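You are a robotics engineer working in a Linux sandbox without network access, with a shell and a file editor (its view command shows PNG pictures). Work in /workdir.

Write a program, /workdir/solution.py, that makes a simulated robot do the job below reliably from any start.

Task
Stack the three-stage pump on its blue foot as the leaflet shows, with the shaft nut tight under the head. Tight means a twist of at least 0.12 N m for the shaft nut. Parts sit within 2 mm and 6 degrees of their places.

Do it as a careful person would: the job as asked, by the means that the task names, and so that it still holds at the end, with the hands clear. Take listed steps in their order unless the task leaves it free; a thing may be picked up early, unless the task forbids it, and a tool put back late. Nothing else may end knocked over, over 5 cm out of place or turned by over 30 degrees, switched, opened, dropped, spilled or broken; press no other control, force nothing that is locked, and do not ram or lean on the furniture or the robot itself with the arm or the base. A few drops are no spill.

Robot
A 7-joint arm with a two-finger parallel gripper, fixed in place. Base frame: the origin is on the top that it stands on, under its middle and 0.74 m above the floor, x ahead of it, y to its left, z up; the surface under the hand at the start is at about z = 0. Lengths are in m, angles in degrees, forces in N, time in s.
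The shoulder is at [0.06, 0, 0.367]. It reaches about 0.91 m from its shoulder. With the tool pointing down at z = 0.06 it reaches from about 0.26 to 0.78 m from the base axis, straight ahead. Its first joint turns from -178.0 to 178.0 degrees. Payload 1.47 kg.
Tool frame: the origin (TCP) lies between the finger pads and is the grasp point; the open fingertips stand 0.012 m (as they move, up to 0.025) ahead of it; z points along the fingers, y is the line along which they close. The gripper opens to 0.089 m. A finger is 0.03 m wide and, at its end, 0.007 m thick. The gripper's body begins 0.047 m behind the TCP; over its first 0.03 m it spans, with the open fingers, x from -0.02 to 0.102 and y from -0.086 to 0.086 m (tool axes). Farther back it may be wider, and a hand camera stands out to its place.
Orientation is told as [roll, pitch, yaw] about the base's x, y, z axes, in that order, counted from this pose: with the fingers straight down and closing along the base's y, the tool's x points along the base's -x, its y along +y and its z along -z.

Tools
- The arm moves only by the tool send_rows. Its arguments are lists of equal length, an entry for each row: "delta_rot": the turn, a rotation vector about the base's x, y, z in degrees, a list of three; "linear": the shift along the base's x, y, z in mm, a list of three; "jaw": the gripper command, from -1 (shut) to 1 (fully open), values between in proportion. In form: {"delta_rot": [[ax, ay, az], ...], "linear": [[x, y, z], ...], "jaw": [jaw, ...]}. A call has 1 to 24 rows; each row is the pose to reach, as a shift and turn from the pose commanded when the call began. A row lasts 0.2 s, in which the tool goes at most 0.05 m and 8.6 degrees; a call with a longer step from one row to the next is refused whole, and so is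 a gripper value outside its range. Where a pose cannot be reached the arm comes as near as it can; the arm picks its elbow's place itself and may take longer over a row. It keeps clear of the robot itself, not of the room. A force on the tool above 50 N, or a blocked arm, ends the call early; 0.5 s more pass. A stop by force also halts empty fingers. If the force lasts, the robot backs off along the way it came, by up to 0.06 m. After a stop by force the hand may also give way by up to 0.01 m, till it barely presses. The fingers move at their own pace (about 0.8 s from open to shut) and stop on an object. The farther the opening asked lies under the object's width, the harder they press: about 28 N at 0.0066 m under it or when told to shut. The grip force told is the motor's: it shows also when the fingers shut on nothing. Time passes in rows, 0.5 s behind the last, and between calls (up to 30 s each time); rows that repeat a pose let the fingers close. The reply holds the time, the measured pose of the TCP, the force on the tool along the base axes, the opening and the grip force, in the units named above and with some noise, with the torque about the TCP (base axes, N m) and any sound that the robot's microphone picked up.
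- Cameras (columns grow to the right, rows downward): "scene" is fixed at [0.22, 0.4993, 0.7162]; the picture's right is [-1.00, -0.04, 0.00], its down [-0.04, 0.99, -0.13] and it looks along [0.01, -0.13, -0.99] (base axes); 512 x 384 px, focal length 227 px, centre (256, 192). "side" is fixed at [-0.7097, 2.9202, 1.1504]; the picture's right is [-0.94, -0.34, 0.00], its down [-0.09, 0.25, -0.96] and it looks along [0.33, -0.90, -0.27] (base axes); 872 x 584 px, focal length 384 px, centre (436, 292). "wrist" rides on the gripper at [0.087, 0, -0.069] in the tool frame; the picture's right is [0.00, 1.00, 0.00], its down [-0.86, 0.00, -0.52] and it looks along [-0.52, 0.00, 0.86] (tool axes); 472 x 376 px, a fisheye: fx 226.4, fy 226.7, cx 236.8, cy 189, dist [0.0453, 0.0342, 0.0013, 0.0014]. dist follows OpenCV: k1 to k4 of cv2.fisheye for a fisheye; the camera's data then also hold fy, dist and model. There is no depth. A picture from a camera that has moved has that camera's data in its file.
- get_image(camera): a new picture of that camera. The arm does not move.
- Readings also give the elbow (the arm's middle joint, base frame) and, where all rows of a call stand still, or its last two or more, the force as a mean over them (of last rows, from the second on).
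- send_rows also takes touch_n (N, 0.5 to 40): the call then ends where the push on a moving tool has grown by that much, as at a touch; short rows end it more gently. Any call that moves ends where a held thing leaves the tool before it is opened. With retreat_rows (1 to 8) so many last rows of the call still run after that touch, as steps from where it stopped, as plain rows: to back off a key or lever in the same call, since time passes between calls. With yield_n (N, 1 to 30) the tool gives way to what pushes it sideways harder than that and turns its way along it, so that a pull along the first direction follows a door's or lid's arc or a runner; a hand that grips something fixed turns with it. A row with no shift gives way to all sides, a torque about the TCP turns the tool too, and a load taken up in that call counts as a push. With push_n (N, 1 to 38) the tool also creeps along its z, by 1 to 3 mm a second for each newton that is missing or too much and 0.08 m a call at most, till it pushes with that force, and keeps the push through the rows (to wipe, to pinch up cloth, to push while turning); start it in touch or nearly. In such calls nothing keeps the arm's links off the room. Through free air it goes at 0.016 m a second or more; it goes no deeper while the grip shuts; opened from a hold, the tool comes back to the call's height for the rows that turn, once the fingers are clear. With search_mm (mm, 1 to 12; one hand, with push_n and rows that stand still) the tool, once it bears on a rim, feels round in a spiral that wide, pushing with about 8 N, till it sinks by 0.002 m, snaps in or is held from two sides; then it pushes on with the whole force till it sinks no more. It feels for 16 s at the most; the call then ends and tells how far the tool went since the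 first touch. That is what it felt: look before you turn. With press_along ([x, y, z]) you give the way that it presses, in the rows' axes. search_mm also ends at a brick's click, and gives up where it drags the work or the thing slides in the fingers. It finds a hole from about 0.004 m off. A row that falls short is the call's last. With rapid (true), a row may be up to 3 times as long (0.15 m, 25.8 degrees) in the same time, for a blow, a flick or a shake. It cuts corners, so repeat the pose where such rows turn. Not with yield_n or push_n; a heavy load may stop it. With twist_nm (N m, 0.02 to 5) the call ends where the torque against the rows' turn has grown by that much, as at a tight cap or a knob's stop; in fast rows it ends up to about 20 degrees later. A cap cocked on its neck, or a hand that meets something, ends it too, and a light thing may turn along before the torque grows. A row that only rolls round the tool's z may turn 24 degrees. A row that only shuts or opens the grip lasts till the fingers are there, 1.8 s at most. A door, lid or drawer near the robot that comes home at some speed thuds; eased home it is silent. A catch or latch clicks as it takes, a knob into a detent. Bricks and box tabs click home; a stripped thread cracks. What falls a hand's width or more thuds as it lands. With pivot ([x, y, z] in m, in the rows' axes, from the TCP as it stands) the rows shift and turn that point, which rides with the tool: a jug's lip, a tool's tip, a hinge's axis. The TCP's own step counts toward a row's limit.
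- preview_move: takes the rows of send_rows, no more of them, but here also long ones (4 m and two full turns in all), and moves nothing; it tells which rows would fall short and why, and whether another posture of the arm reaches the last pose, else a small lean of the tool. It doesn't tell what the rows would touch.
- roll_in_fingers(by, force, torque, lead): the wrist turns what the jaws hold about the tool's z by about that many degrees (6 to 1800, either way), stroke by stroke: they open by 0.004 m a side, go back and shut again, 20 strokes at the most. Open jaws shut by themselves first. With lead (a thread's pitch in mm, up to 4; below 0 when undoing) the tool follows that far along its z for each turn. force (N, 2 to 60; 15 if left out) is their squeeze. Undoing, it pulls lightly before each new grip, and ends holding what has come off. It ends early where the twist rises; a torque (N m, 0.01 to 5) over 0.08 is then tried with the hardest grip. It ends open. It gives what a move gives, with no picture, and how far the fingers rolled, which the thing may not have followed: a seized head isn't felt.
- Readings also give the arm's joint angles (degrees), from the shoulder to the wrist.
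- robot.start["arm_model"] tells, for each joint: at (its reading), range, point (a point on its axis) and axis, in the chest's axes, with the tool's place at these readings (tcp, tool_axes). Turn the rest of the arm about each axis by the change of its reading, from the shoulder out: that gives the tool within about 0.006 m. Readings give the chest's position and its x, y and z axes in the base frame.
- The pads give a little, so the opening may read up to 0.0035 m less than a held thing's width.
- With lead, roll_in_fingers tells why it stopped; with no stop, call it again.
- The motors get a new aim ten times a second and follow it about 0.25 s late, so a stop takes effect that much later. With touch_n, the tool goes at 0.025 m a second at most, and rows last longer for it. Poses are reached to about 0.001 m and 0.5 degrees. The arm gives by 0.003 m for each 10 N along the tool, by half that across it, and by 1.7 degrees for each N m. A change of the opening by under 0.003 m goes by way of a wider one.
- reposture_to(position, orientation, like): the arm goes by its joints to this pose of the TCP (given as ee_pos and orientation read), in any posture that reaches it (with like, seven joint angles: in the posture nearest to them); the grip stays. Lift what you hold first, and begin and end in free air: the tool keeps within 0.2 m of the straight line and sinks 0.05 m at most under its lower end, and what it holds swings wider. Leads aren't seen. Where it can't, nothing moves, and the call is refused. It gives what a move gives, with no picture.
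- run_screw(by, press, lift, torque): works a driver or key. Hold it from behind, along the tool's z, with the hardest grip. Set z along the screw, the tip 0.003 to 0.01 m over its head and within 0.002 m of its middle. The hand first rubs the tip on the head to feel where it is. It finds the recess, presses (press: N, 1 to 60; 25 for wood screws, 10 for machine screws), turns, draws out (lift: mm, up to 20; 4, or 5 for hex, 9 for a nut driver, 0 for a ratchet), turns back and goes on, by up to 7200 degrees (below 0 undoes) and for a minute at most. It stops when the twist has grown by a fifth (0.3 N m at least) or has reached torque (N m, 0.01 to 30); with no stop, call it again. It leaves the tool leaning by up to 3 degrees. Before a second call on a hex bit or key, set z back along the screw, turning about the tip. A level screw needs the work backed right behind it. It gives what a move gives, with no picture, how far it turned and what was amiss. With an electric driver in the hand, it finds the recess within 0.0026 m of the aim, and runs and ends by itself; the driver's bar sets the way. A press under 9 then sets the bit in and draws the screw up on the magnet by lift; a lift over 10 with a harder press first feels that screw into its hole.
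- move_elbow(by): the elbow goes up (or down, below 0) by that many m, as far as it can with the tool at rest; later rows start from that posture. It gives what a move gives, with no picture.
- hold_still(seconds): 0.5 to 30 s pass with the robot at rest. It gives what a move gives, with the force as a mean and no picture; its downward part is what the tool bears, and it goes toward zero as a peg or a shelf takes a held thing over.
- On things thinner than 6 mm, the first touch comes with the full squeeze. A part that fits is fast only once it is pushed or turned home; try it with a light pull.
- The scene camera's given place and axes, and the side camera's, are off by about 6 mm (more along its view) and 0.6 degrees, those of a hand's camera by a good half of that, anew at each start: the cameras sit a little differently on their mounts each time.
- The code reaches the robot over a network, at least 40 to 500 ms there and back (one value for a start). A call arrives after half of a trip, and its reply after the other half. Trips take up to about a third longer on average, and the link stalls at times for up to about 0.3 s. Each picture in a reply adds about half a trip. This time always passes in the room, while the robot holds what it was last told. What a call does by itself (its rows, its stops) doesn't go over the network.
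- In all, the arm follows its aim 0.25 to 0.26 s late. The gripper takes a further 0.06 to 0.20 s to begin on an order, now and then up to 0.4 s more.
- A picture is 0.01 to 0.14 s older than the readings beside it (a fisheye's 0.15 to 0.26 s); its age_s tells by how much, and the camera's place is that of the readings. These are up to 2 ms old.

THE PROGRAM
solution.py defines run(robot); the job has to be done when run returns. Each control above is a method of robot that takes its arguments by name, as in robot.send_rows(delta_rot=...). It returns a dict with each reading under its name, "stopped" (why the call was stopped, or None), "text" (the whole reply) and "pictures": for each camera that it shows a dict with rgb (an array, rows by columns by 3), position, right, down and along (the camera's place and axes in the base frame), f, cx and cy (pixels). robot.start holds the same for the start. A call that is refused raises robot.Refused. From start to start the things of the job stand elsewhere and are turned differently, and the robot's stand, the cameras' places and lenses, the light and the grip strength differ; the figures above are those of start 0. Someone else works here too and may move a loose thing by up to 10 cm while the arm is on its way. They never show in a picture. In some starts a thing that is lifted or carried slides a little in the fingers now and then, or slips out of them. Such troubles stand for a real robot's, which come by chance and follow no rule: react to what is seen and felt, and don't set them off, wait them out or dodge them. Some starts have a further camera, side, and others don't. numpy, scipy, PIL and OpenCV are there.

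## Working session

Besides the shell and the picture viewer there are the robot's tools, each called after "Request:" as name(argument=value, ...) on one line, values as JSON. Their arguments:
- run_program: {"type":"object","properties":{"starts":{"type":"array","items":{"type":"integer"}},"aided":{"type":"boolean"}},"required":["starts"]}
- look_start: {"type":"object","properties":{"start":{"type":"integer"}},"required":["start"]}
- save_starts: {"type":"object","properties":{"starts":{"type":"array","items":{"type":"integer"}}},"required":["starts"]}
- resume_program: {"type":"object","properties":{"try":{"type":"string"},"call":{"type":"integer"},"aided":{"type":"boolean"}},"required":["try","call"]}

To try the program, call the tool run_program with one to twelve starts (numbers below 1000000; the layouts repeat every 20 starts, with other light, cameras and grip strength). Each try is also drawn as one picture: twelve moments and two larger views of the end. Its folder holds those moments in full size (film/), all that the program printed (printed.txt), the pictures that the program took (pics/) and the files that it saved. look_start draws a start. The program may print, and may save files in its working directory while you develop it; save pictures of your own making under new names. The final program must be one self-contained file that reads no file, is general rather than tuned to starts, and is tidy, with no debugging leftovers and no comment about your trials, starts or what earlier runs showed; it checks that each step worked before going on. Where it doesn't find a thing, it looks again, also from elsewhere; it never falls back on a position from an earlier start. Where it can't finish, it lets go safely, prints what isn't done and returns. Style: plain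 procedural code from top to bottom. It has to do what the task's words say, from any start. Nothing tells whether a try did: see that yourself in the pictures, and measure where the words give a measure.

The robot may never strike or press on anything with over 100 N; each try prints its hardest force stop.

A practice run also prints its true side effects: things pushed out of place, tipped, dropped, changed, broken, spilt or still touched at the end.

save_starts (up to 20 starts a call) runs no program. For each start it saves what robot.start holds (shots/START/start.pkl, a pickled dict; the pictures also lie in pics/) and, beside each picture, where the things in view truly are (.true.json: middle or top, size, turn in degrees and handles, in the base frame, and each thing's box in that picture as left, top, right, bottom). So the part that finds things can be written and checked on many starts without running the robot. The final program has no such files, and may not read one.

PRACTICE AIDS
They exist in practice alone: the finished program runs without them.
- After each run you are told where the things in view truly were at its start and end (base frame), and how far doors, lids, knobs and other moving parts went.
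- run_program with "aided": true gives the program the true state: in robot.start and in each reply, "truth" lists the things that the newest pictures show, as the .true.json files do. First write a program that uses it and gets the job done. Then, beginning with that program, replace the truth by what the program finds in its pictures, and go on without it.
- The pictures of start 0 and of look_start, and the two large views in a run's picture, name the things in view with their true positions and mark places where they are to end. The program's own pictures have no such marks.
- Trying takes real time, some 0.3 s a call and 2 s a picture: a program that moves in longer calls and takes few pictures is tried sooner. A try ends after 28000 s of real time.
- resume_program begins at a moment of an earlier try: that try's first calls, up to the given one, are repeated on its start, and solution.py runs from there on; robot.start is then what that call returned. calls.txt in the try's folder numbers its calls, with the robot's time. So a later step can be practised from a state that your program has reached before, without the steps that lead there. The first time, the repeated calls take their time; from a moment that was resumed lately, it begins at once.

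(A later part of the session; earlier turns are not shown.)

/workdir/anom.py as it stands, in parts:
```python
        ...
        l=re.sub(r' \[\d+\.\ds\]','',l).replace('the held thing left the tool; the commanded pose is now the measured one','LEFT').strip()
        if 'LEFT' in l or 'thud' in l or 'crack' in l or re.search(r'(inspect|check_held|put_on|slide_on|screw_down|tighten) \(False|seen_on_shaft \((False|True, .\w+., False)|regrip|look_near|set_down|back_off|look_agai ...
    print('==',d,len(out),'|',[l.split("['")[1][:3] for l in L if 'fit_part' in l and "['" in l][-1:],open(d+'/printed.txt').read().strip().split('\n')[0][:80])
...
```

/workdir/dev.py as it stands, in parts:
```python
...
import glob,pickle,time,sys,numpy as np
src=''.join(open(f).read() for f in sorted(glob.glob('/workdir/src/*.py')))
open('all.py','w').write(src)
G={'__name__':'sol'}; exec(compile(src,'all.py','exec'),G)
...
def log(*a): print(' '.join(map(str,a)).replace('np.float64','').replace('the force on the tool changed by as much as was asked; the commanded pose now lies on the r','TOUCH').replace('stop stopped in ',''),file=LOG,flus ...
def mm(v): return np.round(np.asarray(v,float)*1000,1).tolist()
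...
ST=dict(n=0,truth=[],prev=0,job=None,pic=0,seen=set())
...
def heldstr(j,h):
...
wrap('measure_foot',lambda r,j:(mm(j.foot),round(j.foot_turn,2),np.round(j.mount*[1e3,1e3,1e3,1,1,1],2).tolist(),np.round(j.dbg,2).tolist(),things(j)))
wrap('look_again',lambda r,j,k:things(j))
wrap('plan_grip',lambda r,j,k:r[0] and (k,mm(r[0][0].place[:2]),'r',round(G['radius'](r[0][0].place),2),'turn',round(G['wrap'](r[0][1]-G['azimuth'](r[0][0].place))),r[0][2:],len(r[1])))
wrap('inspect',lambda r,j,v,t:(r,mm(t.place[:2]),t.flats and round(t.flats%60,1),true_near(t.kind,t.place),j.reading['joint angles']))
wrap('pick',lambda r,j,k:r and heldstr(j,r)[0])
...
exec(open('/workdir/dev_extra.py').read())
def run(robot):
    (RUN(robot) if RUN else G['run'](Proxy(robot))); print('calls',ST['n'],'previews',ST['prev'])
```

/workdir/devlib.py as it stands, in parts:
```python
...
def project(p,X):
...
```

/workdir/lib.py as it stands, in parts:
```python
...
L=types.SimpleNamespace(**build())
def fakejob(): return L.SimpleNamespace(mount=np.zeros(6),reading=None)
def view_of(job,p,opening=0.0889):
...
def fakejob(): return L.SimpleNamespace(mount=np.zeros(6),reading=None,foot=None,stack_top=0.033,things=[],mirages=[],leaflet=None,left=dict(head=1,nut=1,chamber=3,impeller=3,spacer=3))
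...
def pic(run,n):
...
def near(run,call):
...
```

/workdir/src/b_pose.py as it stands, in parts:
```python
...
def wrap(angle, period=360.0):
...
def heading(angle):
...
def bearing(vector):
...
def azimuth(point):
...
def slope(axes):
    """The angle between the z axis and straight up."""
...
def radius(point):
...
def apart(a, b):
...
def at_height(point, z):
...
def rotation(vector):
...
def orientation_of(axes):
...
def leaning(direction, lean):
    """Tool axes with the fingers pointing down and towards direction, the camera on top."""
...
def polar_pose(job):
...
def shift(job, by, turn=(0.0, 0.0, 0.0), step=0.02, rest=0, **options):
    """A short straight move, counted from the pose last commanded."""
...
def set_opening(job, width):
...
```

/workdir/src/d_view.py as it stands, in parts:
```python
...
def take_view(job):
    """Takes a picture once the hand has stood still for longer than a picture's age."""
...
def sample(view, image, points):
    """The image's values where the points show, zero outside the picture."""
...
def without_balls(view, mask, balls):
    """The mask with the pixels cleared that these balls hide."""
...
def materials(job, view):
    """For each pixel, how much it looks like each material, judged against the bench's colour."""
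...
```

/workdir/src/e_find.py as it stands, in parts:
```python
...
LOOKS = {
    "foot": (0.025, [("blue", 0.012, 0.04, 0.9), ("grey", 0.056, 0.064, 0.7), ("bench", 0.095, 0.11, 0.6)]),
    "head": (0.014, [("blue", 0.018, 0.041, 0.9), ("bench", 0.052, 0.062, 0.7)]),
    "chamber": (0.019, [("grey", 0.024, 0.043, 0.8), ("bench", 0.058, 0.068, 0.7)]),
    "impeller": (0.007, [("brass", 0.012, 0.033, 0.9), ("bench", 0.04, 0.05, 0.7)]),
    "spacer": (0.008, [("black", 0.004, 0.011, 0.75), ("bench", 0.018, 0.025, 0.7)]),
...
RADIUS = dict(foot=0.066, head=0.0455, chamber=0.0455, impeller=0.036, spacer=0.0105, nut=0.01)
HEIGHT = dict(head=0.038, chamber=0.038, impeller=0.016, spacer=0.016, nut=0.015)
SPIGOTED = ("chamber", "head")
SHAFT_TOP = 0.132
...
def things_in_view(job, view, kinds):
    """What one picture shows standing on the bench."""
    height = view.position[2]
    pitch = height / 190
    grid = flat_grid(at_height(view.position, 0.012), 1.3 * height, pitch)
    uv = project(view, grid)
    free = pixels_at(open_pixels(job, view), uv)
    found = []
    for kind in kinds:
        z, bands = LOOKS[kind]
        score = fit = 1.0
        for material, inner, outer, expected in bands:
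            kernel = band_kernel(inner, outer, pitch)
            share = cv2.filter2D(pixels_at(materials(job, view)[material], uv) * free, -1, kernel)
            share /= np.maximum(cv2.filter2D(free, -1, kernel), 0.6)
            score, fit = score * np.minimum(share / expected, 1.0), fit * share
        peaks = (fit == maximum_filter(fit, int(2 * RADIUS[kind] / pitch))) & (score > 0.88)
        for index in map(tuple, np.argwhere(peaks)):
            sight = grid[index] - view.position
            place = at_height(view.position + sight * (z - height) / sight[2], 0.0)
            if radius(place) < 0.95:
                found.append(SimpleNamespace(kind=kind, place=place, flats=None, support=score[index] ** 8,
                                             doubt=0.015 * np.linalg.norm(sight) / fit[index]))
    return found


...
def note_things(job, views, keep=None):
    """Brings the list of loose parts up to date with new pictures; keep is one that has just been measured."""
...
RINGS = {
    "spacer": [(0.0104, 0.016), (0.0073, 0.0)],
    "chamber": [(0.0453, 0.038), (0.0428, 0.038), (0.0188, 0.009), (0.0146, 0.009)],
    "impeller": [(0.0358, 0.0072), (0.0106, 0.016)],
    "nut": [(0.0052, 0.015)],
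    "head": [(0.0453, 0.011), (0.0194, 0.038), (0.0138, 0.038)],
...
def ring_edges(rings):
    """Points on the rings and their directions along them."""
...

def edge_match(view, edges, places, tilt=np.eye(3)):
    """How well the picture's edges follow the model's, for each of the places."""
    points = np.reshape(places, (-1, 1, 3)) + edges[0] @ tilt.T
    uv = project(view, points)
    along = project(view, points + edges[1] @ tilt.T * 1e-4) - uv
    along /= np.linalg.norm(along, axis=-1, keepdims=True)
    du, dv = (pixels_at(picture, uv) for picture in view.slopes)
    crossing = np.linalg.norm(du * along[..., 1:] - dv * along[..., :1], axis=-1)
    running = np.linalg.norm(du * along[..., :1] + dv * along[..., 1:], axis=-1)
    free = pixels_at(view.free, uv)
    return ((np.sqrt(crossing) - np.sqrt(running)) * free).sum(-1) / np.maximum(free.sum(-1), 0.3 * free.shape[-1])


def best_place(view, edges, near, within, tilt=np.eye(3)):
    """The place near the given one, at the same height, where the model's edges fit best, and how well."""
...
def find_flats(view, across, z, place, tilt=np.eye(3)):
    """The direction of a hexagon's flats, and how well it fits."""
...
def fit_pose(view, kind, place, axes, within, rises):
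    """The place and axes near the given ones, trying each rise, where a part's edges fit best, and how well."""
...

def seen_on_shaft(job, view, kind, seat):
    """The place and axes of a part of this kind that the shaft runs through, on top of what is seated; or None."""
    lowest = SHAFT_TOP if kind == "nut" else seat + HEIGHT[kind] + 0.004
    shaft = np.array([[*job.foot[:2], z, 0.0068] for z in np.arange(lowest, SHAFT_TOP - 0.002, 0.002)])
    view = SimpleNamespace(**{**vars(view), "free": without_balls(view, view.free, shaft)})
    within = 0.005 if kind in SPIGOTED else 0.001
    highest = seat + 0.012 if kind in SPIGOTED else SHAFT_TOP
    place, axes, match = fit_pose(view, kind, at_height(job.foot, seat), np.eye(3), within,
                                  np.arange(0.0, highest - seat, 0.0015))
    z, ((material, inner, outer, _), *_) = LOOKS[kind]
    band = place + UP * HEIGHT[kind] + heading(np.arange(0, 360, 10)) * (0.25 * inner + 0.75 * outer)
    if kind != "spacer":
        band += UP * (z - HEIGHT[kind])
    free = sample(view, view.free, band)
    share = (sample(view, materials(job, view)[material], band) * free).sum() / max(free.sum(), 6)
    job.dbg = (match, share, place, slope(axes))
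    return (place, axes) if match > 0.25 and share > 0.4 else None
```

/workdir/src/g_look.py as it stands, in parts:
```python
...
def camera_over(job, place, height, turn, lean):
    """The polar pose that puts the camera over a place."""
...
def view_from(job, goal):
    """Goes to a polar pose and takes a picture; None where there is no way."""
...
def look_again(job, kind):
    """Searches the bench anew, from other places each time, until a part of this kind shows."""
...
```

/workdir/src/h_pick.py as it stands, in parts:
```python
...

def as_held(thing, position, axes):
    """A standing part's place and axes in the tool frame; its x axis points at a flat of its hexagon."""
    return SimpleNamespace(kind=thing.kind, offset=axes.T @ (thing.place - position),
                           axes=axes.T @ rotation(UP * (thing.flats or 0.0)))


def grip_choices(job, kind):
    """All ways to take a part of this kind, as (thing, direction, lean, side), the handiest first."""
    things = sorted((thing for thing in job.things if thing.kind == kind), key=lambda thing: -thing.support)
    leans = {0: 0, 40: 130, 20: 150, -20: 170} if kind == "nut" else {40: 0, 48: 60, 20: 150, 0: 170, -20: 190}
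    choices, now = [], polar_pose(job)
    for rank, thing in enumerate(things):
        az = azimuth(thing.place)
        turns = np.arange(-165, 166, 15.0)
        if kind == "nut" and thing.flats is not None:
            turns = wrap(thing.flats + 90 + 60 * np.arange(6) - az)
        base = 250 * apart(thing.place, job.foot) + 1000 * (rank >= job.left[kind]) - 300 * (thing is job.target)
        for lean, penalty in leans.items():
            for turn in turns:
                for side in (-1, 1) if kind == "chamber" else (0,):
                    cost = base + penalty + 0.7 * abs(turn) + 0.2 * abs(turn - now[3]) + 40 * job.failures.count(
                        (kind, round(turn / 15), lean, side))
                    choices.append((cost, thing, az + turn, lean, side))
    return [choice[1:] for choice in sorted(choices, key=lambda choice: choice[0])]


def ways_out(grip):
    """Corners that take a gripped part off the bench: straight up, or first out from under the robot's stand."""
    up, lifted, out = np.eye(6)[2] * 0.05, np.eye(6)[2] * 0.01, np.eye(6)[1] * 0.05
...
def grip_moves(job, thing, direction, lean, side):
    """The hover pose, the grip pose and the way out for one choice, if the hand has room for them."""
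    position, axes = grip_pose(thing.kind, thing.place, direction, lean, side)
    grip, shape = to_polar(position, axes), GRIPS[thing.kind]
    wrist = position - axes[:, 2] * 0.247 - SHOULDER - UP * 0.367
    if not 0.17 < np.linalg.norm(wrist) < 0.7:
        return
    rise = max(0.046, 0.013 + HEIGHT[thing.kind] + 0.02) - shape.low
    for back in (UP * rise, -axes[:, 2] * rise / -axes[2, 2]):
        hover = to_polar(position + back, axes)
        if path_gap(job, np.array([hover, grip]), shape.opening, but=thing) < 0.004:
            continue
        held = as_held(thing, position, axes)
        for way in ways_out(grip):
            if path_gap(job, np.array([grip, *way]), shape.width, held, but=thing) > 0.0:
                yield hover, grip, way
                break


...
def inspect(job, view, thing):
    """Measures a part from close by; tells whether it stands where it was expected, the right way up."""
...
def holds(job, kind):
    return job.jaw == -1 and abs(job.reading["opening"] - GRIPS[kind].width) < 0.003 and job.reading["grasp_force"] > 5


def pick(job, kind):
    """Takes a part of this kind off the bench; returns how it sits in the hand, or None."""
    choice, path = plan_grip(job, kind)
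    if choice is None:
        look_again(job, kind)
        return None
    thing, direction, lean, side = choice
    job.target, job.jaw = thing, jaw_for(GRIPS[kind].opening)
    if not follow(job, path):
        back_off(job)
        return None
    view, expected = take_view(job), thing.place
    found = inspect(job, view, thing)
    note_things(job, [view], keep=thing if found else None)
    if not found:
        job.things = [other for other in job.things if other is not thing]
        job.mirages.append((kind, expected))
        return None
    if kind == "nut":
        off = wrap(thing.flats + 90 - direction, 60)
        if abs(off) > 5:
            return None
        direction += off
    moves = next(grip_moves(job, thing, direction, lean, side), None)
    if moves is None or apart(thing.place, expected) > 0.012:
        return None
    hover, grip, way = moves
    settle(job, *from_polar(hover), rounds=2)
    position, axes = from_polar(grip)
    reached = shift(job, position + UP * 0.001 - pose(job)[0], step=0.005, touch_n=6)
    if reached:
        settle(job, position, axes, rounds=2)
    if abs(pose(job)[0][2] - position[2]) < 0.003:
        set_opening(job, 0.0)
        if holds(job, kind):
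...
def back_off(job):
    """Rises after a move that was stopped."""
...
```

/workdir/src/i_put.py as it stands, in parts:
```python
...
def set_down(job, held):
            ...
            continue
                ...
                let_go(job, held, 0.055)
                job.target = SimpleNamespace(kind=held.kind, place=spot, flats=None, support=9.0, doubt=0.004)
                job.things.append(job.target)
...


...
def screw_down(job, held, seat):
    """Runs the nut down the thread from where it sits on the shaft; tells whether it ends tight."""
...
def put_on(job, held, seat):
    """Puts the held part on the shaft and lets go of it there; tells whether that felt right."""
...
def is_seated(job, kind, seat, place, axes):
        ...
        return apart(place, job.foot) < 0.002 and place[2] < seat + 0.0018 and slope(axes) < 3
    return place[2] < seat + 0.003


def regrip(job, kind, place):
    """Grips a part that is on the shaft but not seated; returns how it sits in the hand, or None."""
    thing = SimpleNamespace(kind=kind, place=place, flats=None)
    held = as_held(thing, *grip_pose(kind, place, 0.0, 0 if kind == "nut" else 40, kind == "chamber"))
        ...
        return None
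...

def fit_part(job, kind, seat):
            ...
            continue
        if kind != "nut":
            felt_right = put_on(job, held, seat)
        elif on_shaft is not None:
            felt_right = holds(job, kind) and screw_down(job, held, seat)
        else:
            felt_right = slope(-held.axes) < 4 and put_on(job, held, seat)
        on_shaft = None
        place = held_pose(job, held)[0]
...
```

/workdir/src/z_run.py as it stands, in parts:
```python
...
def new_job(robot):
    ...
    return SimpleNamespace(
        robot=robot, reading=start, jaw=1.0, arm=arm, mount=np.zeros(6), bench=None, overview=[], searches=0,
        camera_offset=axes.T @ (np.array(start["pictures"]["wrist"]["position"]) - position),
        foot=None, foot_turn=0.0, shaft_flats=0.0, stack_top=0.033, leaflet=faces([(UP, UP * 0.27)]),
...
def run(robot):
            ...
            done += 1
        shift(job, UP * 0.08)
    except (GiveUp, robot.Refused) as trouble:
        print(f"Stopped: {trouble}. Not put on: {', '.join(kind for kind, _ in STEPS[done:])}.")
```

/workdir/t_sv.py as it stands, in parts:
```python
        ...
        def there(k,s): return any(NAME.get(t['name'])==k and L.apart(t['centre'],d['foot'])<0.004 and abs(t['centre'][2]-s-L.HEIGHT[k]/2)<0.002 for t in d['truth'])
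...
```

```bash
cd /workdir; ls runs/021_start14/pics | wc -l; grep -h 'inspect' runs/021_start14/log.txt | cut -c1-130 | tail -12; cat > crop.py <<'E'
# crop.py out half scale run:call:x,y,z ...
from lib import *
import sys
half,scale=int(sys.argv[2]),int(sys.argv[3]); tiles=[]
for a in sys.argv[4:]:
    run,call,p=a.split(':'); v=view_of(fakejob(),pic(run,near(run,int(call))))
    u,w=L.project(v,np.array(eval(p))/1000).round().astype(int)
    im=cv2.copyMakeBorder(v.lens['rgb'],half,half,half,half,0)[w:w+2*half,u:u+2*half]
    tiles.append(cv2.resize(im,None,fx=scale,fy=scale,interpolation=cv2.INTER_CUBIC))
n=max(1,1500//tiles[0].shape[1])
while len(tiles)>n and len(tiles)%n: tiles.append(0*tiles[0])
cv2.imwrite(sys.argv[1],np.vstack([np.hstack(tiles[i:i+n]) for i in range(0,len(tiles),n)])[:,:,::-1])
E
python3 crop.py tmp/m.png 30 4 021_start14:60:306,-225,8 021_start14:233:279,-256,10 021_start14:330:377,-306,10 021_start14:344:380,-309,10 021_start14:355:379,-310,10 021_start15:395:784,229,8 021_start15:399:784,229,8 021_start15:416:598,153,8 021_start15:420:598,153,8
```

```text
158
#402 t616 inspect [0.1s] (True, [240.0, -42.5], None, 'TRUE [242.0, -46.0, 19.0] yaw -15.0 tilt 0', [13.0, 43.2, 42.0, 168.0, 86.3
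#409 t633 inspect [0.2s] (True, [241.7, -46.1], None, 'TRUE [242.0, -46.0, 19.0] yaw -15.0 tilt 0', [29.0, -33.2, -98.4, 176.9, 14
#430 t672 inspect [0.2s] (True, [342.9, -339.1], None, 'TRUE [344.0, -339.0, 19.0] yaw -103.0 tilt 0', [10.4, 51.5, -56.6, 155.7, 
#463 t728 inspect [0.1s] (True, [746.2, -190.5], (46.0), 'TRUE [747.0, -190.0, 8.0] yaw 106.0 tilt 0', [-16.5, 54.1, 0.7, 100.6, -
#481 t750 inspect [0.1s] (True, [662.0, -171.9], (29.9), 'TRUE [663.0, -171.0, 8.0] yaw 90.0 tilt 0', [4.2, 47.6, -14.4, 118.8, 19
#512 t798 inspect [0.1s] (True, [192.6, -192.4], None, 'TRUE [193.0, -192.0, 8.0] yaw -83.0 tilt 0', [-51.0, 8.4, 22.1, 168.0, -89
#544 t851 inspect [0.2s] (True, [193.8, 107.2], None, 'TRUE [193.0, 103.0, 19.0] yaw 162.0 tilt 0', [86.5, -24.8, -89.0, 176.1, 41
#551 t863 inspect [0.2s] (True, [193.0, 102.1], None, 'TRUE [193.0, 103.0, 19.0] yaw 162.0 tilt 0', [60.8, -64.7, -118.9, 172.8, -
#587 t917 inspect [0.1s] (True, [763.5, -363.9], (13.7), 'TRUE [765.0, -363.0, 8.0] yaw -45.0 tilt 0', [-26.8, 66.5, 0.2, 74.7, 4.
#614 t954 inspect [0.0s] (True, [552.2, -394.6], (22.5), 'TRUE [552.0, -394.0, 8.0] yaw 22.0 tilt 0', [-27.5, 52.1, -15.2, 84.4, 1
#618 t958 inspect [0.0s] (True, [552.3, -395.0], (20.6), 'TRUE [552.0, -394.0, 8.0] yaw 22.0 tilt 0', [-23.3, 53.3, -20.2, 84.1, 2
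#673 t1178 inspect [0.1s] (True, [651.1, -435.0], None, 'TRUE [652.0, -435.0, 19.0] yaw -13.0 tilt 0', [-36.2, 54.3, 1.2, 95.2, 9.
```

View /workdir/tmp/m.png

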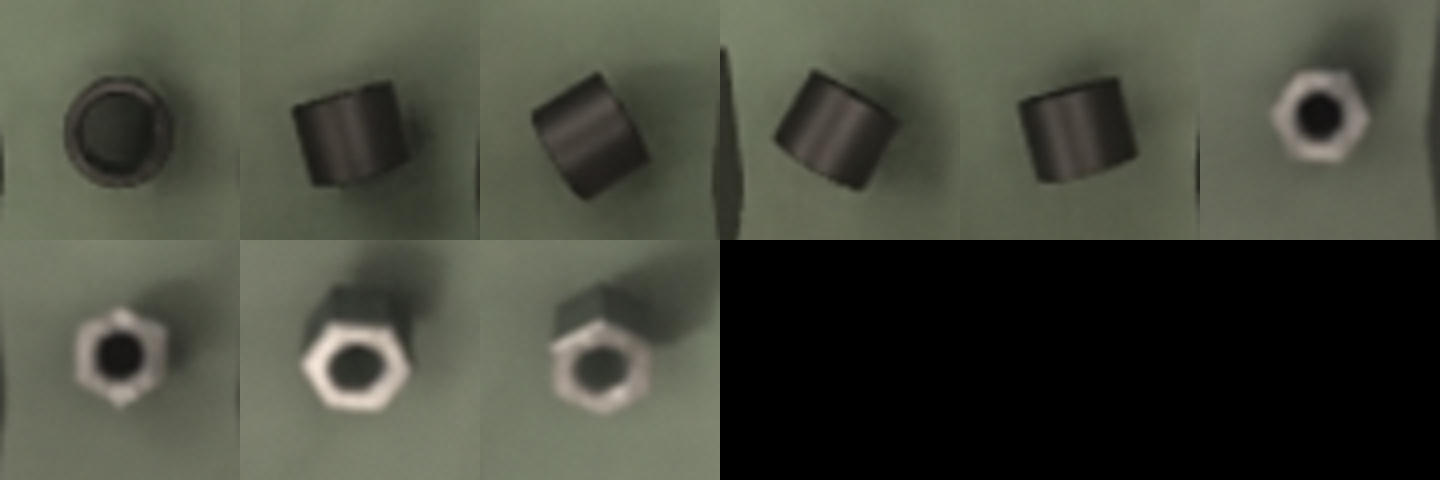

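```bash
cd /workdir; cat > slips.py <<'E'
import sys,re,glob
for d in sorted(sum([glob.glob(f'runs/{a}') for a in sys.argv[1:]],[])):
    L=open(d+'/log.txt').read().split('\n'); kind=None
    for i,l in enumerate(L):
        m=re.search(r"plan_grip \[.*?\] \('(\w+)'",l)
        if m: kind=m.group(1)
        if 'left the tool' in l or re.search(r'pick \[.*w 0\.0$',l):
            pos=re.search(r'\[(-?[\d.]+, -?[\d.]+, -?[\d.]+)\]',l.split('centre')[-1])
            nxt=next((x for x in L[i:i+25] if 'look_near' in x or 'seen_on_shaft' in x),'')
            tr=re.findall(r'\(\[([-\d., ]+)\], (\d+)',nxt)
            p=[float(x)/1000 for x in pos.group(1).split(',')]
            tr=sorted(tr,key=lambda t:sum((float(a)-b)**2 for a,b in zip(t[0].split(',')[:2],p)))[:1]
            print(d[5:],re.search(r'#\d+',l).group(),kind,pos.group(1),'->','shaft' if 'seen_on' in nxt else '',tr)
E
python3 slips.py '01*' '02*'
```

```text
Traceback (most recent call last):
  File "/workdir/slips.py", line 3, in <module>
    L=open(d+'/log.txt').read().split('\n'); kind=None
      ~~~~^^^^^^^^^^^^^^
FileNotFoundError: [Errno 2] No such file or directory: 'runs/010_start100/log.txt'
```

```bash
cd /workdir; sed -i "s#glob.glob(f'runs/{a}') for#[x[:-8] for x in glob.glob(f'runs/{a}/log.txt')] for#" slips.py; python3 slips.py '01*' '02*' | cut -c1-130
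```

```text
012_start109 #167 impeller 474.1, 195.1, 185.3 ->  []
012_start109 #285 impeller 476.6, 170.1, 88.9 ->  []
012_start109 #355 impeller 472.9, 199.6, 201.3 ->  []
013_start109 #222 impeller 752.2, 399.2, 55.1 ->  []
013_start109 #224 impeller 747.2, 396.8, 87.1 ->  []
016_start3 #516 impeller 428.3, 325.8, 183.2 ->  []
016_start3 #571 impeller 429.3, 323.7, 182.8 ->  []
016_start4 #496 head 775.4, 440.2, 68.2 ->  []
016_start4 #498 head 769.2, 436.5, 94.8 ->  []
016_start5 #308 chamber 231.1, 367.2, 192.8 ->  []
016_start6 #176 chamber 459.8, -70.2, 193.4 ->  []
016_start6 #423 head 627.9, -298.7, 68.1 ->  []
016_start6 #425 head 623.6, -297.0, 96.3 ->  []
020_start1 #521 spacer 294.4, -339.4, 178.6 -> shaft [('0.3, -0.2, 0.0', '0')]
021_start14 #362 spacer 378.0, -308.7, 58.7 ->  [('0.377, -0.289, 0.008', '180')]
021_start14 #471 impeller 595.6, -161.8, 157.2 ->  [('0.663, -0.171, 0.008', '0')]
```

```bash
cd /workdir; python3 - <<'E'
def sub(f,a,b,n=1):
    s=open(f).read(); assert s.count(a)>=1,(f,a); open(f,'w').write(s.replace(a,b) if n==0 else s.replace(a,b,n))
s=open('src/e_find.py').read()
a=s.index('def seen_on_shaft')
s=s[:a]+'''def spacer_on_shaft(job, view, seat):
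    """The place and axes of a dark ring round the shaft, at the seat or above it; or None."""
    front, light = heading(bearing(view.position - job.foot) + np.arange(-100, 101, 10)), view.colour[..., 2].copy()
    for height in np.arange(seat, SHAFT_TOP, 0.008):
        place = at_height(job.foot, height)
        beside, wall = sample(view, light, place + front * 0.016), sample(view, light, place + front * 0.0104 + UP * 0.012)
        job.dbg = (np.median(beside - wall), 0, place, 0)
        if np.median(beside - wall) > 0.35:
            return place, np.eye(3)
    return None


def seen_on_shaft(job, view, kind, seat):
    """The place and axes of a part of this kind that the shaft runs through, on top of what is seated; or None."""
    if kind == "spacer":
        return spacer_on_shaft(job, view, seat)
    lowest = SHAFT_TOP if kind == "nut" else seat + HEIGHT[kind] + 0.004
    shaft = np.array([[*job.foot[:2], z, 0.0068] for z in np.arange(lowest, SHAFT_TOP - 0.002, 0.002)])
    view = SimpleNamespace(**{**vars(view), "free": without_balls(view, view.free, shaft)})
    within, highest = (0.007, seat + 0.012) if kind in SPIGOTED else (0.001, SHAFT_TOP)
    place, axes, match = fit_pose(view, kind, at_height(job.foot, seat), np.eye(3), within,
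                                  np.arange(0.0, highest - seat, 0.0015))
    z, ((material, inner, outer, _), *_) = LOOKS[kind]
    band = place + UP * z + heading(np.arange(0, 360, 10)) * (0.25 * inner + 0.75 * outer)
    free = sample(view, view.free, band)
    share = (sample(view, materials(job, view)[material], band) * free).sum() / max(free.sum(), 6)
    job.dbg = (match, share, place, slope(axes))
    return (place, axes) if match > (0.45 if kind == "chamber" else 0.3) and share > 0.5 else None
'''
s=s.replace('''def edge_match(''','''def lying_edges(kind, direction, sight):
    """The outline of a spacer or nut that lies on its side with its bore along direction, seen along sight."""
    bore, size, half = heading(direction), RADIUS[kind] - 0.0002, HEIGHT[kind] / 2
    side = np.cross(bore, sight) / np.linalg.norm(np.cross(bore, sight))
    front, arc = np.cross(bore, side), np.radians(np.linspace(-50, 50, 7))[:, None]
    flanks = [side * size * way + bore * half * np.linspace(-0.7, 0.7, 7)[:, None] for way in (-1, 1)]
    ends = [bore * half * way + (front * np.cos(arc) * np.sign(-way * bore @ sight) * -1 + side * np.sin(arc)) * size
            for way in (-1, 1)]
    along = [np.tile(bore, (14, 1))] + [side * np.cos(arc) - front * np.sin(arc) * np.sign(way * bore @ sight)
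                                        for way in (-1, 1)]
    return np.vstack(flanks + ends) + UP * LYING_MIDDLE[kind], np.vstack(along)


def edge_match(''')
s=s.replace('''SPIGOTED = (''','''LYING_MIDDLE = dict(spacer=0.0104, nut=0.0085)
SPIGOTED = (''')
s=s.replace("place=place, flats=None, support","place=place, flats=None, lying=None, support")
open('src/e_find.py','w').write(s)
E
cat > t_ly.py <<'E'
from lib import *
import sys,re
for run in sys.argv[1:]:
  for l in open(f'runs/{run}/log.txt'):
    m=re.search(r"#(\d+) .*inspect.*TRUE (\[.*?\]) yaw (\S+) tilt (\d+)",l)
    k=re.search(r"plan_grip \[.*?\] \('(\w+)'",l)
    if k: kind=k.group(1)
    if m and kind in('spacer','nut'):
        v=view_of(fakejob(),pic(run,near(run,int(m.group(1))))); p=L.at_height(np.array(eval(m.group(2)))/1000,0)
        pl,ma=L.best_place(v,L.ring_edges(L.RINGS[kind]),p,0.016)
        r=[(*L.best_place(v,L.lying_edges(kind,d,p-v.position),p,0.006),d) for d in np.arange(0,180,6.)]
        b=max(r,key=lambda e:e[1]); o=max([e for e in r if abs(L.wrap(e[2]-b[2],180))>45],key=lambda e:e[1])
        print(run,m.group(1),kind,'tilt',m.group(4),'up %.2f'%ma,'lying %.2f other %.2f'%(b[1],o[1]),b[2],np.round((b[0]-p)*1e3,1))
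E
python3 t_ly.py 021_start14 021_start15 021_start8
```

```text
021_start14 60 spacer tilt 0 up 0.57 lying 0.43 other 0.38 144.0 [-1.6  2.3  0. ]
021_start14 68 spacer tilt 0 up 0.53 lying 0.39 other 0.35 132.0 [-2.5  3.3  0. ]
021_start14 90 spacer tilt 0 up 0.56 lying 0.44 other 0.38 114.0 [0.9 0.4 0. ]
021_start14 187 spacer tilt 90 up 0.28 lying 0.94 other 0.58 48.0 [-0.8  2.3  0. ]
021_start14 199 spacer tilt 90 up 0.27 lying 0.88 other 0.51 54.0 [0.3 1.8 0. ]
021_start14 210 spacer tilt 90 up 0.28 lying 0.96 other 0.54 24.0 [1.  1.7 0. ]
021_start14 222 spacer tilt 90 up 0.31 lying 0.84 other 0.51 12.0 [-1.4  1.9  0. ]
021_start14 233 spacer tilt 90 up 0.26 lying 0.75 other 0.47 12.0 [-2.  2.  0.]
021_start14 276 spacer tilt 90 up 0.29 lying 0.97 other 0.51 138.0 [-0.3  2.5  0. ]
021_start14 319 spacer tilt 90 up 0.25 lying 0.80 other 0.47 138.0 [-2.1  1.5  0. ]
021_start14 330 spacer tilt 90 up 0.26 lying 0.78 other 0.45 138.0 [-3.   0.8  0. ]
021_start14 344 spacer tilt 90 up 0.28 lying 0.83 other 0.50 108.0 [-0.7  1.6  0. ]
021_start14 355 spacer tilt 90 up 0.29 lying 0.92 other 0.52 102.0 [1.2 1.4 0. ]
021_start14 372 spacer tilt 180 up 0.52 lying 0.41 other 0.34 60.0 [1.1 2.3 0. ]
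021_start14 512 spacer tilt 0 up 0.60 lying 0.39 other 0.37 30.0 [2.3 0.7 0. ]
021_start14 614 nut tilt 0 up 1.58 lying 0.55 other 0.54 120.0 [0.5 0.3 0. ]
021_start14 618 nut tilt 0 up 1.70 lying 0.56 other 0.49 24.0 [1.7 0.5 0. ]
021_start15 61 spacer tilt 0 up 0.53 lying 0.43 other 0.39 66.0 [ 1.1 -0.1  0. ]
021_start15 155 spacer tilt 0 up 0.59 lying 0.44 other 0.38 6.0 [0.6 0.4 0. ]
021_start15 276 spacer tilt 0 up 0.41 lying 0.31 other 0.28 96.0 [-0.1 -0.7  0. ]
021_start15 395 nut tilt 0 up 1.11 lying 0.40 other 0.39 18.0 [ 2.5 -3.8  0. ]
021_start15 399 nut tilt 0 up 1.09 lying 0.37 other 0.34 24.0 [ 3.3 -3.7  0. ]
021_start15 416 nut tilt 0 up 1.23 lying 0.47 other 0.43 42.0 [-5.  -1.3  0. ]
021_start15 420 nut tilt 0 up 0.81 lying 0.34 other 0.33 162.0 [-3.5 -1.5  0. ]
021_start8 61 spacer tilt 0 up 0.56 lying 0.42 other 0.40 72.0 [ 4.6 -5.3  0. ]
021_start8 146 spacer tilt 0 up 0.59 lying 0.40 other 0.37 12.0 [ 1.2 -4.   0. ]
021_start8 239 spacer tilt 0 up 0.46 lying 0.74 other 0.56 90.0 [3.7 0.1 0. ]
021_start8 407 nut tilt 0 up 0.63 lying 0.37 other 0.32 156.0 [ 5.1 -4.4  0. ]
```

```bash
cd /workdir; cat > ed.py <<'E'
def sub(f,a,b):
    f='/workdir/src/'+f+'.py'; s=open(f).read(); assert s.count(a)==1,(f,a,s.count(a)); open(f,'w').write(s.replace(a,b))
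def func(f,name,new):
    import re
    f='/workdir/src/'+f+'.py'; s=open(f).read(); a=s.index(f'def {name}('); m=re.search(r'\n\n\n(?=\S)|\n*\Z',s[a:])
    open(f,'w').write(s[:a]+new.strip('\n')+s[a+m.start():])
E
python3 - <<'E'
from ed import *
func('e_find','lying_edges','''
def lying_edges(kind, direction, sight):
    """The outline of a spacer or nut that lies on its side with its bore along direction, seen along sight."""
    bore, size, half = heading(direction), RADIUS[kind] - 0.0002, HEIGHT[kind] / 2
    side = np.cross(bore, sight) / np.linalg.norm(np.cross(bore, sight))
    arc, run = np.radians(np.linspace(-50, 50, 7))[:, None], np.linspace(-0.7, 0.7, 7)[:, None]
    points, along = [], []
    for way in (-1, 1):
        bulge = np.cross(bore, side) * np.sign(way * bore @ sight + half)
        points += [side * size * way + bore * half * run,
                   bore * half * way + (bulge * np.cos(arc) + side * np.sin(arc)) * size]
        along += [bore + 0 * run, side * np.cos(arc) - bulge * np.sin(arc)]
    return np.vstack(points) + UP * LYING_MIDDLE[kind], np.vstack(along)
''')
func('h_pick','inspect','''
def inspect(job, view, thing, within=0.016):
    """Measures a part from close by, also whether it lies on its side; tells whether it is there."""
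    sight = thing.place - view.position
    place, match = best_place(view, ring_edges(RINGS[thing.kind]), thing.place, within)
    lying, job.dbg = None, (match,)
    steep = np.hypot(*sight[:2]) < -0.45 * sight[2]
    if thing.kind == "nut" or thing.kind == "spacer" and (steep or thing.lying is not None):
        fits = [(*best_place(view, lying_edges(thing.kind, direction, sight), thing.place, 0.012), direction)
                for direction in np.arange(0.0, 180.0, 6.0)]
        best = max(fits, key=lambda fit: fit[1])
        job.dbg = (match, best[1])
        if best[1] > max(match + 0.1, 0.5):
            place, match, lying = best
    if match < 0.25:
        return False
    thing.place, thing.doubt, thing.lying = place, 0.001, lying
    if thing.kind in HEXAGON and lying is None:
        thing.flats, _ = find_flats(view, *HEXAGON[thing.kind], place)
    return True


def look_closer(job, thing):
    """Measures a part from above, a little from the side away from the robot."""
    spot = thing.place + heading(azimuth(thing.place)) * np.clip(0.33 - radius(thing.place), 0.0, 0.08)
    for turn, lean in ((0, 10), (0, 40), (60, 10), (-60, 10)):
        view = view_from(job, camera_over(job, spot, 0.25, turn, lean))
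        if view is not None:
            note_things(job, [view], keep=thing if inspect(job, view, thing, within=0.03) else None)
            return
''')
func('h_pick','as_held','''
def as_held(thing, position, axes):
    """A part's place and axes in the tool frame; its x axis points at a flat of its hexagon.

    A lying part is given the axes with which the hand, leaning the other way, tips it onto its end.
    """
    held = SimpleNamespace(kind=thing.kind, offset=axes.T @ (thing.place - position), askew=thing.lying is not None,
                           axes=axes.T @ rotation(UP * (thing.flats or 0.0)))
    if held.askew:
        held.axes = leaning(0.0, -20 if orientation_of(axes)[1] > 20 else 52).T
        held.offset += axes.T @ UP * LYING_MIDDLE[thing.kind] - held.axes[:, 2] * 0.012
    return held
''')
func('h_pick','grip_choices','''
def grip_choices(job, kind):
    """All ways to take a part of this kind, as (thing, direction, lean, side), the handiest first."""
    things = sorted((thing for thing in job.things if thing.kind == kind), key=lambda thing: -thing.support)
    choices, now = [], polar_pose(job)
    for rank, thing in enumerate(things):
        az = azimuth(thing.place)
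        leans = {0: 0, 40: 130, 20: 150, -20: 170} if kind == "nut" else {40: 0, 48: 60, 20: 150, 0: 170, -20: 190}
        turns = np.arange(-165, 166, 15.0)
        if thing.lying is not None:
            leans, turns = {45: 0, -20: 50, 0: 100}, wrap(thing.lying + 180 * np.arange(2) - az)
        elif kind == "nut" and thing.flats is not None:
            turns = wrap(thing.flats + 90 + 60 * np.arange(6) - az)
        base = 250 * apart(thing.place, job.foot) + 1000 * (rank >= job.left[kind]) - 300 * (thing is job.target)
        for lean, penalty in leans.items():
            for turn in turns:
                for side in (-1, 1) if kind == "chamber" else (0,):
                    cost = base + penalty + 0.7 * abs(turn) + 0.2 * abs(turn - now[3]) + 40 * job.failures.count(
                        (kind, round(turn / 15), lean, side))
                    choices.append((cost, thing, az + turn, lean, side))
    return [choice[1:] for choice in sorted(choices, key=lambda choice: choice[0])]
''')
sub('h_pick','''        held = as_held(thing, position, axes)
        for way''','''        held = as_held(thing, position, axes)
        for way''')
sub('h_pick','''    if choice is None:
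        look_again(job, kind)
        return None
''','''    if choice is None:
        unsure = [thing for thing in job.things if thing.kind == kind and thing.doubt > 0.001]
        if unsure and job.looked_closer < job.left[kind]:
            job.looked_closer += 1
            look_closer(job, unsure[0])
        else:
            job.looked_closer = 0
            look_again(job, kind)
        return None
''')
sub('h_pick','''    view, expected = take_view(job), thing.place
''','''    view, expected, was_lying = take_view(job), thing.place, thing.lying is not None
''')
sub('h_pick','''    if kind == "nut":
        off = wrap(thing.flats + 90 - direction, 60)
        if abs(off) > 5:
            return None
        direction += off
    moves = next(grip_moves(job, thing, direction, lean, side), None)
    if moves is None or apart(thing.place, expected) > 0.012:
        return None
''','''    if (thing.lying is not None) != was_lying or apart(thing.place, expected) > 0.012:
        return None
    if was_lying or kind == "nut":
        off = wrap(thing.lying - direction, 180) if was_lying else wrap(thing.flats + 90 - direction, 60)
        if abs(off) > (13 if was_lying else 5):
            return None
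        direction += off
    moves = next(grip_moves(job, thing, direction, lean, side), None)
    if moves is None:
        return None
''')
sub('h_pick','''abs(job.reading["opening"] - GRIPS[kind].width) < 0.003 and''','''abs(job.reading["opening"] - GRIPS[kind].width) < 0.0032 and''')
sub('i_put','''kind=held.kind, place=spot, flats=None, support=9.0, doubt=0.004)''','''kind=held.kind, place=spot, flats=None, lying=None, support=9.0, doubt=0.004)''')
sub('i_put','''kind=kind, place=place, flats=None)''','''kind=kind, place=place, flats=None, lying=None)''')
sub('i_put','''        if kind != "nut":
            felt_right = put_on(job, held, seat)
        elif on_shaft is not None:
            felt_right = holds(job, kind) and screw_down(job, held, seat)
        else:
            felt_right = slope(-held.axes) < 4 and put_on(job, held, seat)
''','''        if kind == "nut" and on_shaft is not None:
            felt_right = holds(job, kind) and screw_down(job, held, seat)
        elif held.askew or kind == "nut" and slope(-held.axes) > 4:
            felt_right = False
        else:
            felt_right = put_on(job, held, seat)
''')
sub('i_put','''    return place[2] < seat + 0.003
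''','''    return place[2] < seat + (0.003 if kind == "nut" else 0.006)
''')
sub('z_run','searches=0,','searches=0,\n        looked_closer=0,')
sub('z_run','''        shift(job, UP * 0.08)
    except (GiveUp, robot.Refused) as trouble:
''','''    except (GiveUp, robot.Refused) as trouble:
        leave_safely(job)
''')
sub('z_run','''def run(robot):''','''def leave_safely(job):
    """Lowers what the hand holds until it bears on something, lets go of it and rises."""
    if job.jaw == -1 and job.reading["opening"] > 0.002:
        for _ in range(12):
            if not shift(job, -UP * 0.04, step=0.004, touch_n=5):
                break
        set_opening(job, job.reading["opening"] + 0.012)
    back_off(job)


def run(robot):''')
s=open('dev.py').read()
s=s.replace("wrap('inspect',lambda r,j,v,t:(r,mm(t.place[:2]),t.flats and round(t.flats%60,1),","wrap('look_closer',lambda r,j,t:things(j))\nwrap('inspect',lambda r,j,v,t,**k:(r,t.kind,np.round(j.dbg,2).tolist(),t.lying,mm(t.place[:2]),t.flats and round(t.flats%60,1),")
s=s.replace("wrap('look_again'","""_ch=G['check_held']
def ch(j,h):
    c=heldstr(j,h)[1]; r=_ch(j,h); log('   reckoned',mm(c)); return r
G['check_held']=ch
wrap('look_again'""")
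open('dev.py','w').write(s)
E
cat > dev_extra.py <<'E'
SNAP=[0,9]
_sos=G['seen_on_shaft']
def sos(j,v,k,s):
    r=_sos(j,v,k,s)
    m=v.materials; v.materials=None
    if ST['truth']: pickle.dump(dict(view=v,kind=k,seat=s,foot=j.foot,bench=j.bench,truth=ST['truth'],mount=j.mount,flats=j.shaft_flats),open(f"sv_{ST['n']:04d}.pkl",'wb'))
    v.materials=m
    return r
G['seen_on_shaft']=sos
E
sed -i 's/look_near|/look_near|look_closer|/' anom.py; python3 t_sv.py; df -h /workdir | tail -1; du -sh runs
```

```text
('chamber', 0, False) 32 min [ 0.14  0.    0.41 -0.34  0.01] max [0.34 0.83 4.28 0.03 2.71] [0. 0.]
('chamber', 0, True) 24 min [ 0.85  0.92  0.25 -1.68  0.07] max [ 1.21  1.    1.24 -0.03  1.11] [24. 24.]
('head', 0, False) 8 min [ 0.27  0.    0.22 -5.58  0.14] max [ 0.46  0.    6.86 -0.05  3.43] [0. 0.]
('head', 0, True) 8 min [ 0.69  1.    0.02 -1.04  0.26] max [ 0.77  1.    1.37 -0.01  1.2 ] [8. 8.]
('impeller', 0, False) 24 min [0.27 0.   0.01 0.05 0.06] max [ 0.37  0.    0.22 34.21  2.99] [0. 0.]
('impeller', 0, True) 24 min [ 0.49  1.    0.05 -1.49  0.28] max [0.8  1.   0.28 1.06 2.36] [24. 24.]
('nut', 0, False) 8 min [ 0.26  0.08  0.05 -2.28  0.29] max [0.52 0.19 0.25 0.07 2.94] [0. 0.]
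('nut', 0, True) 8 min [ 0.68  0.91  0.1  -1.11  1.38] max [1.14 0.98 0.27 1.33 3.68] [8. 8.]
('spacer', 0.023, False) 8 min [ -0.04   0.     0.   104.     0.  ] max [  0.03   0.     0.   104.     0.  ] [0. 0.]
('spacer', 0.023, True) 8 min [0.47 0.   0.   0.   0.  ] max [0.67 0.   0.   0.   0.  ] [8. 8.]
('spacer', 0.055, False) 8 min [-0.01  0.    0.   72.    0.  ] max [ 0.2  0.   0.  72.   0. ] [0. 0.]
('spacer', 0.055, True) 8 min [0.74 0.   0.   0.   0.  ] max [1.32 0.   0.   0.   0.  ] [8. 8.]
('spacer', 0.087, False) 8 min [-0.  0.  0. 40.  0.] max [ 0.07  0.    0.   40.    0.  ] [0. 0.]
('spacer', 0.087, True) 8 min [0.61 0.   0.   0.   0.  ] max [1.22 0.   0.   0.   0.  ] [8. 8.]
/dev/vda        252G  2.8G   79G   4% /
1.3G	runs
```

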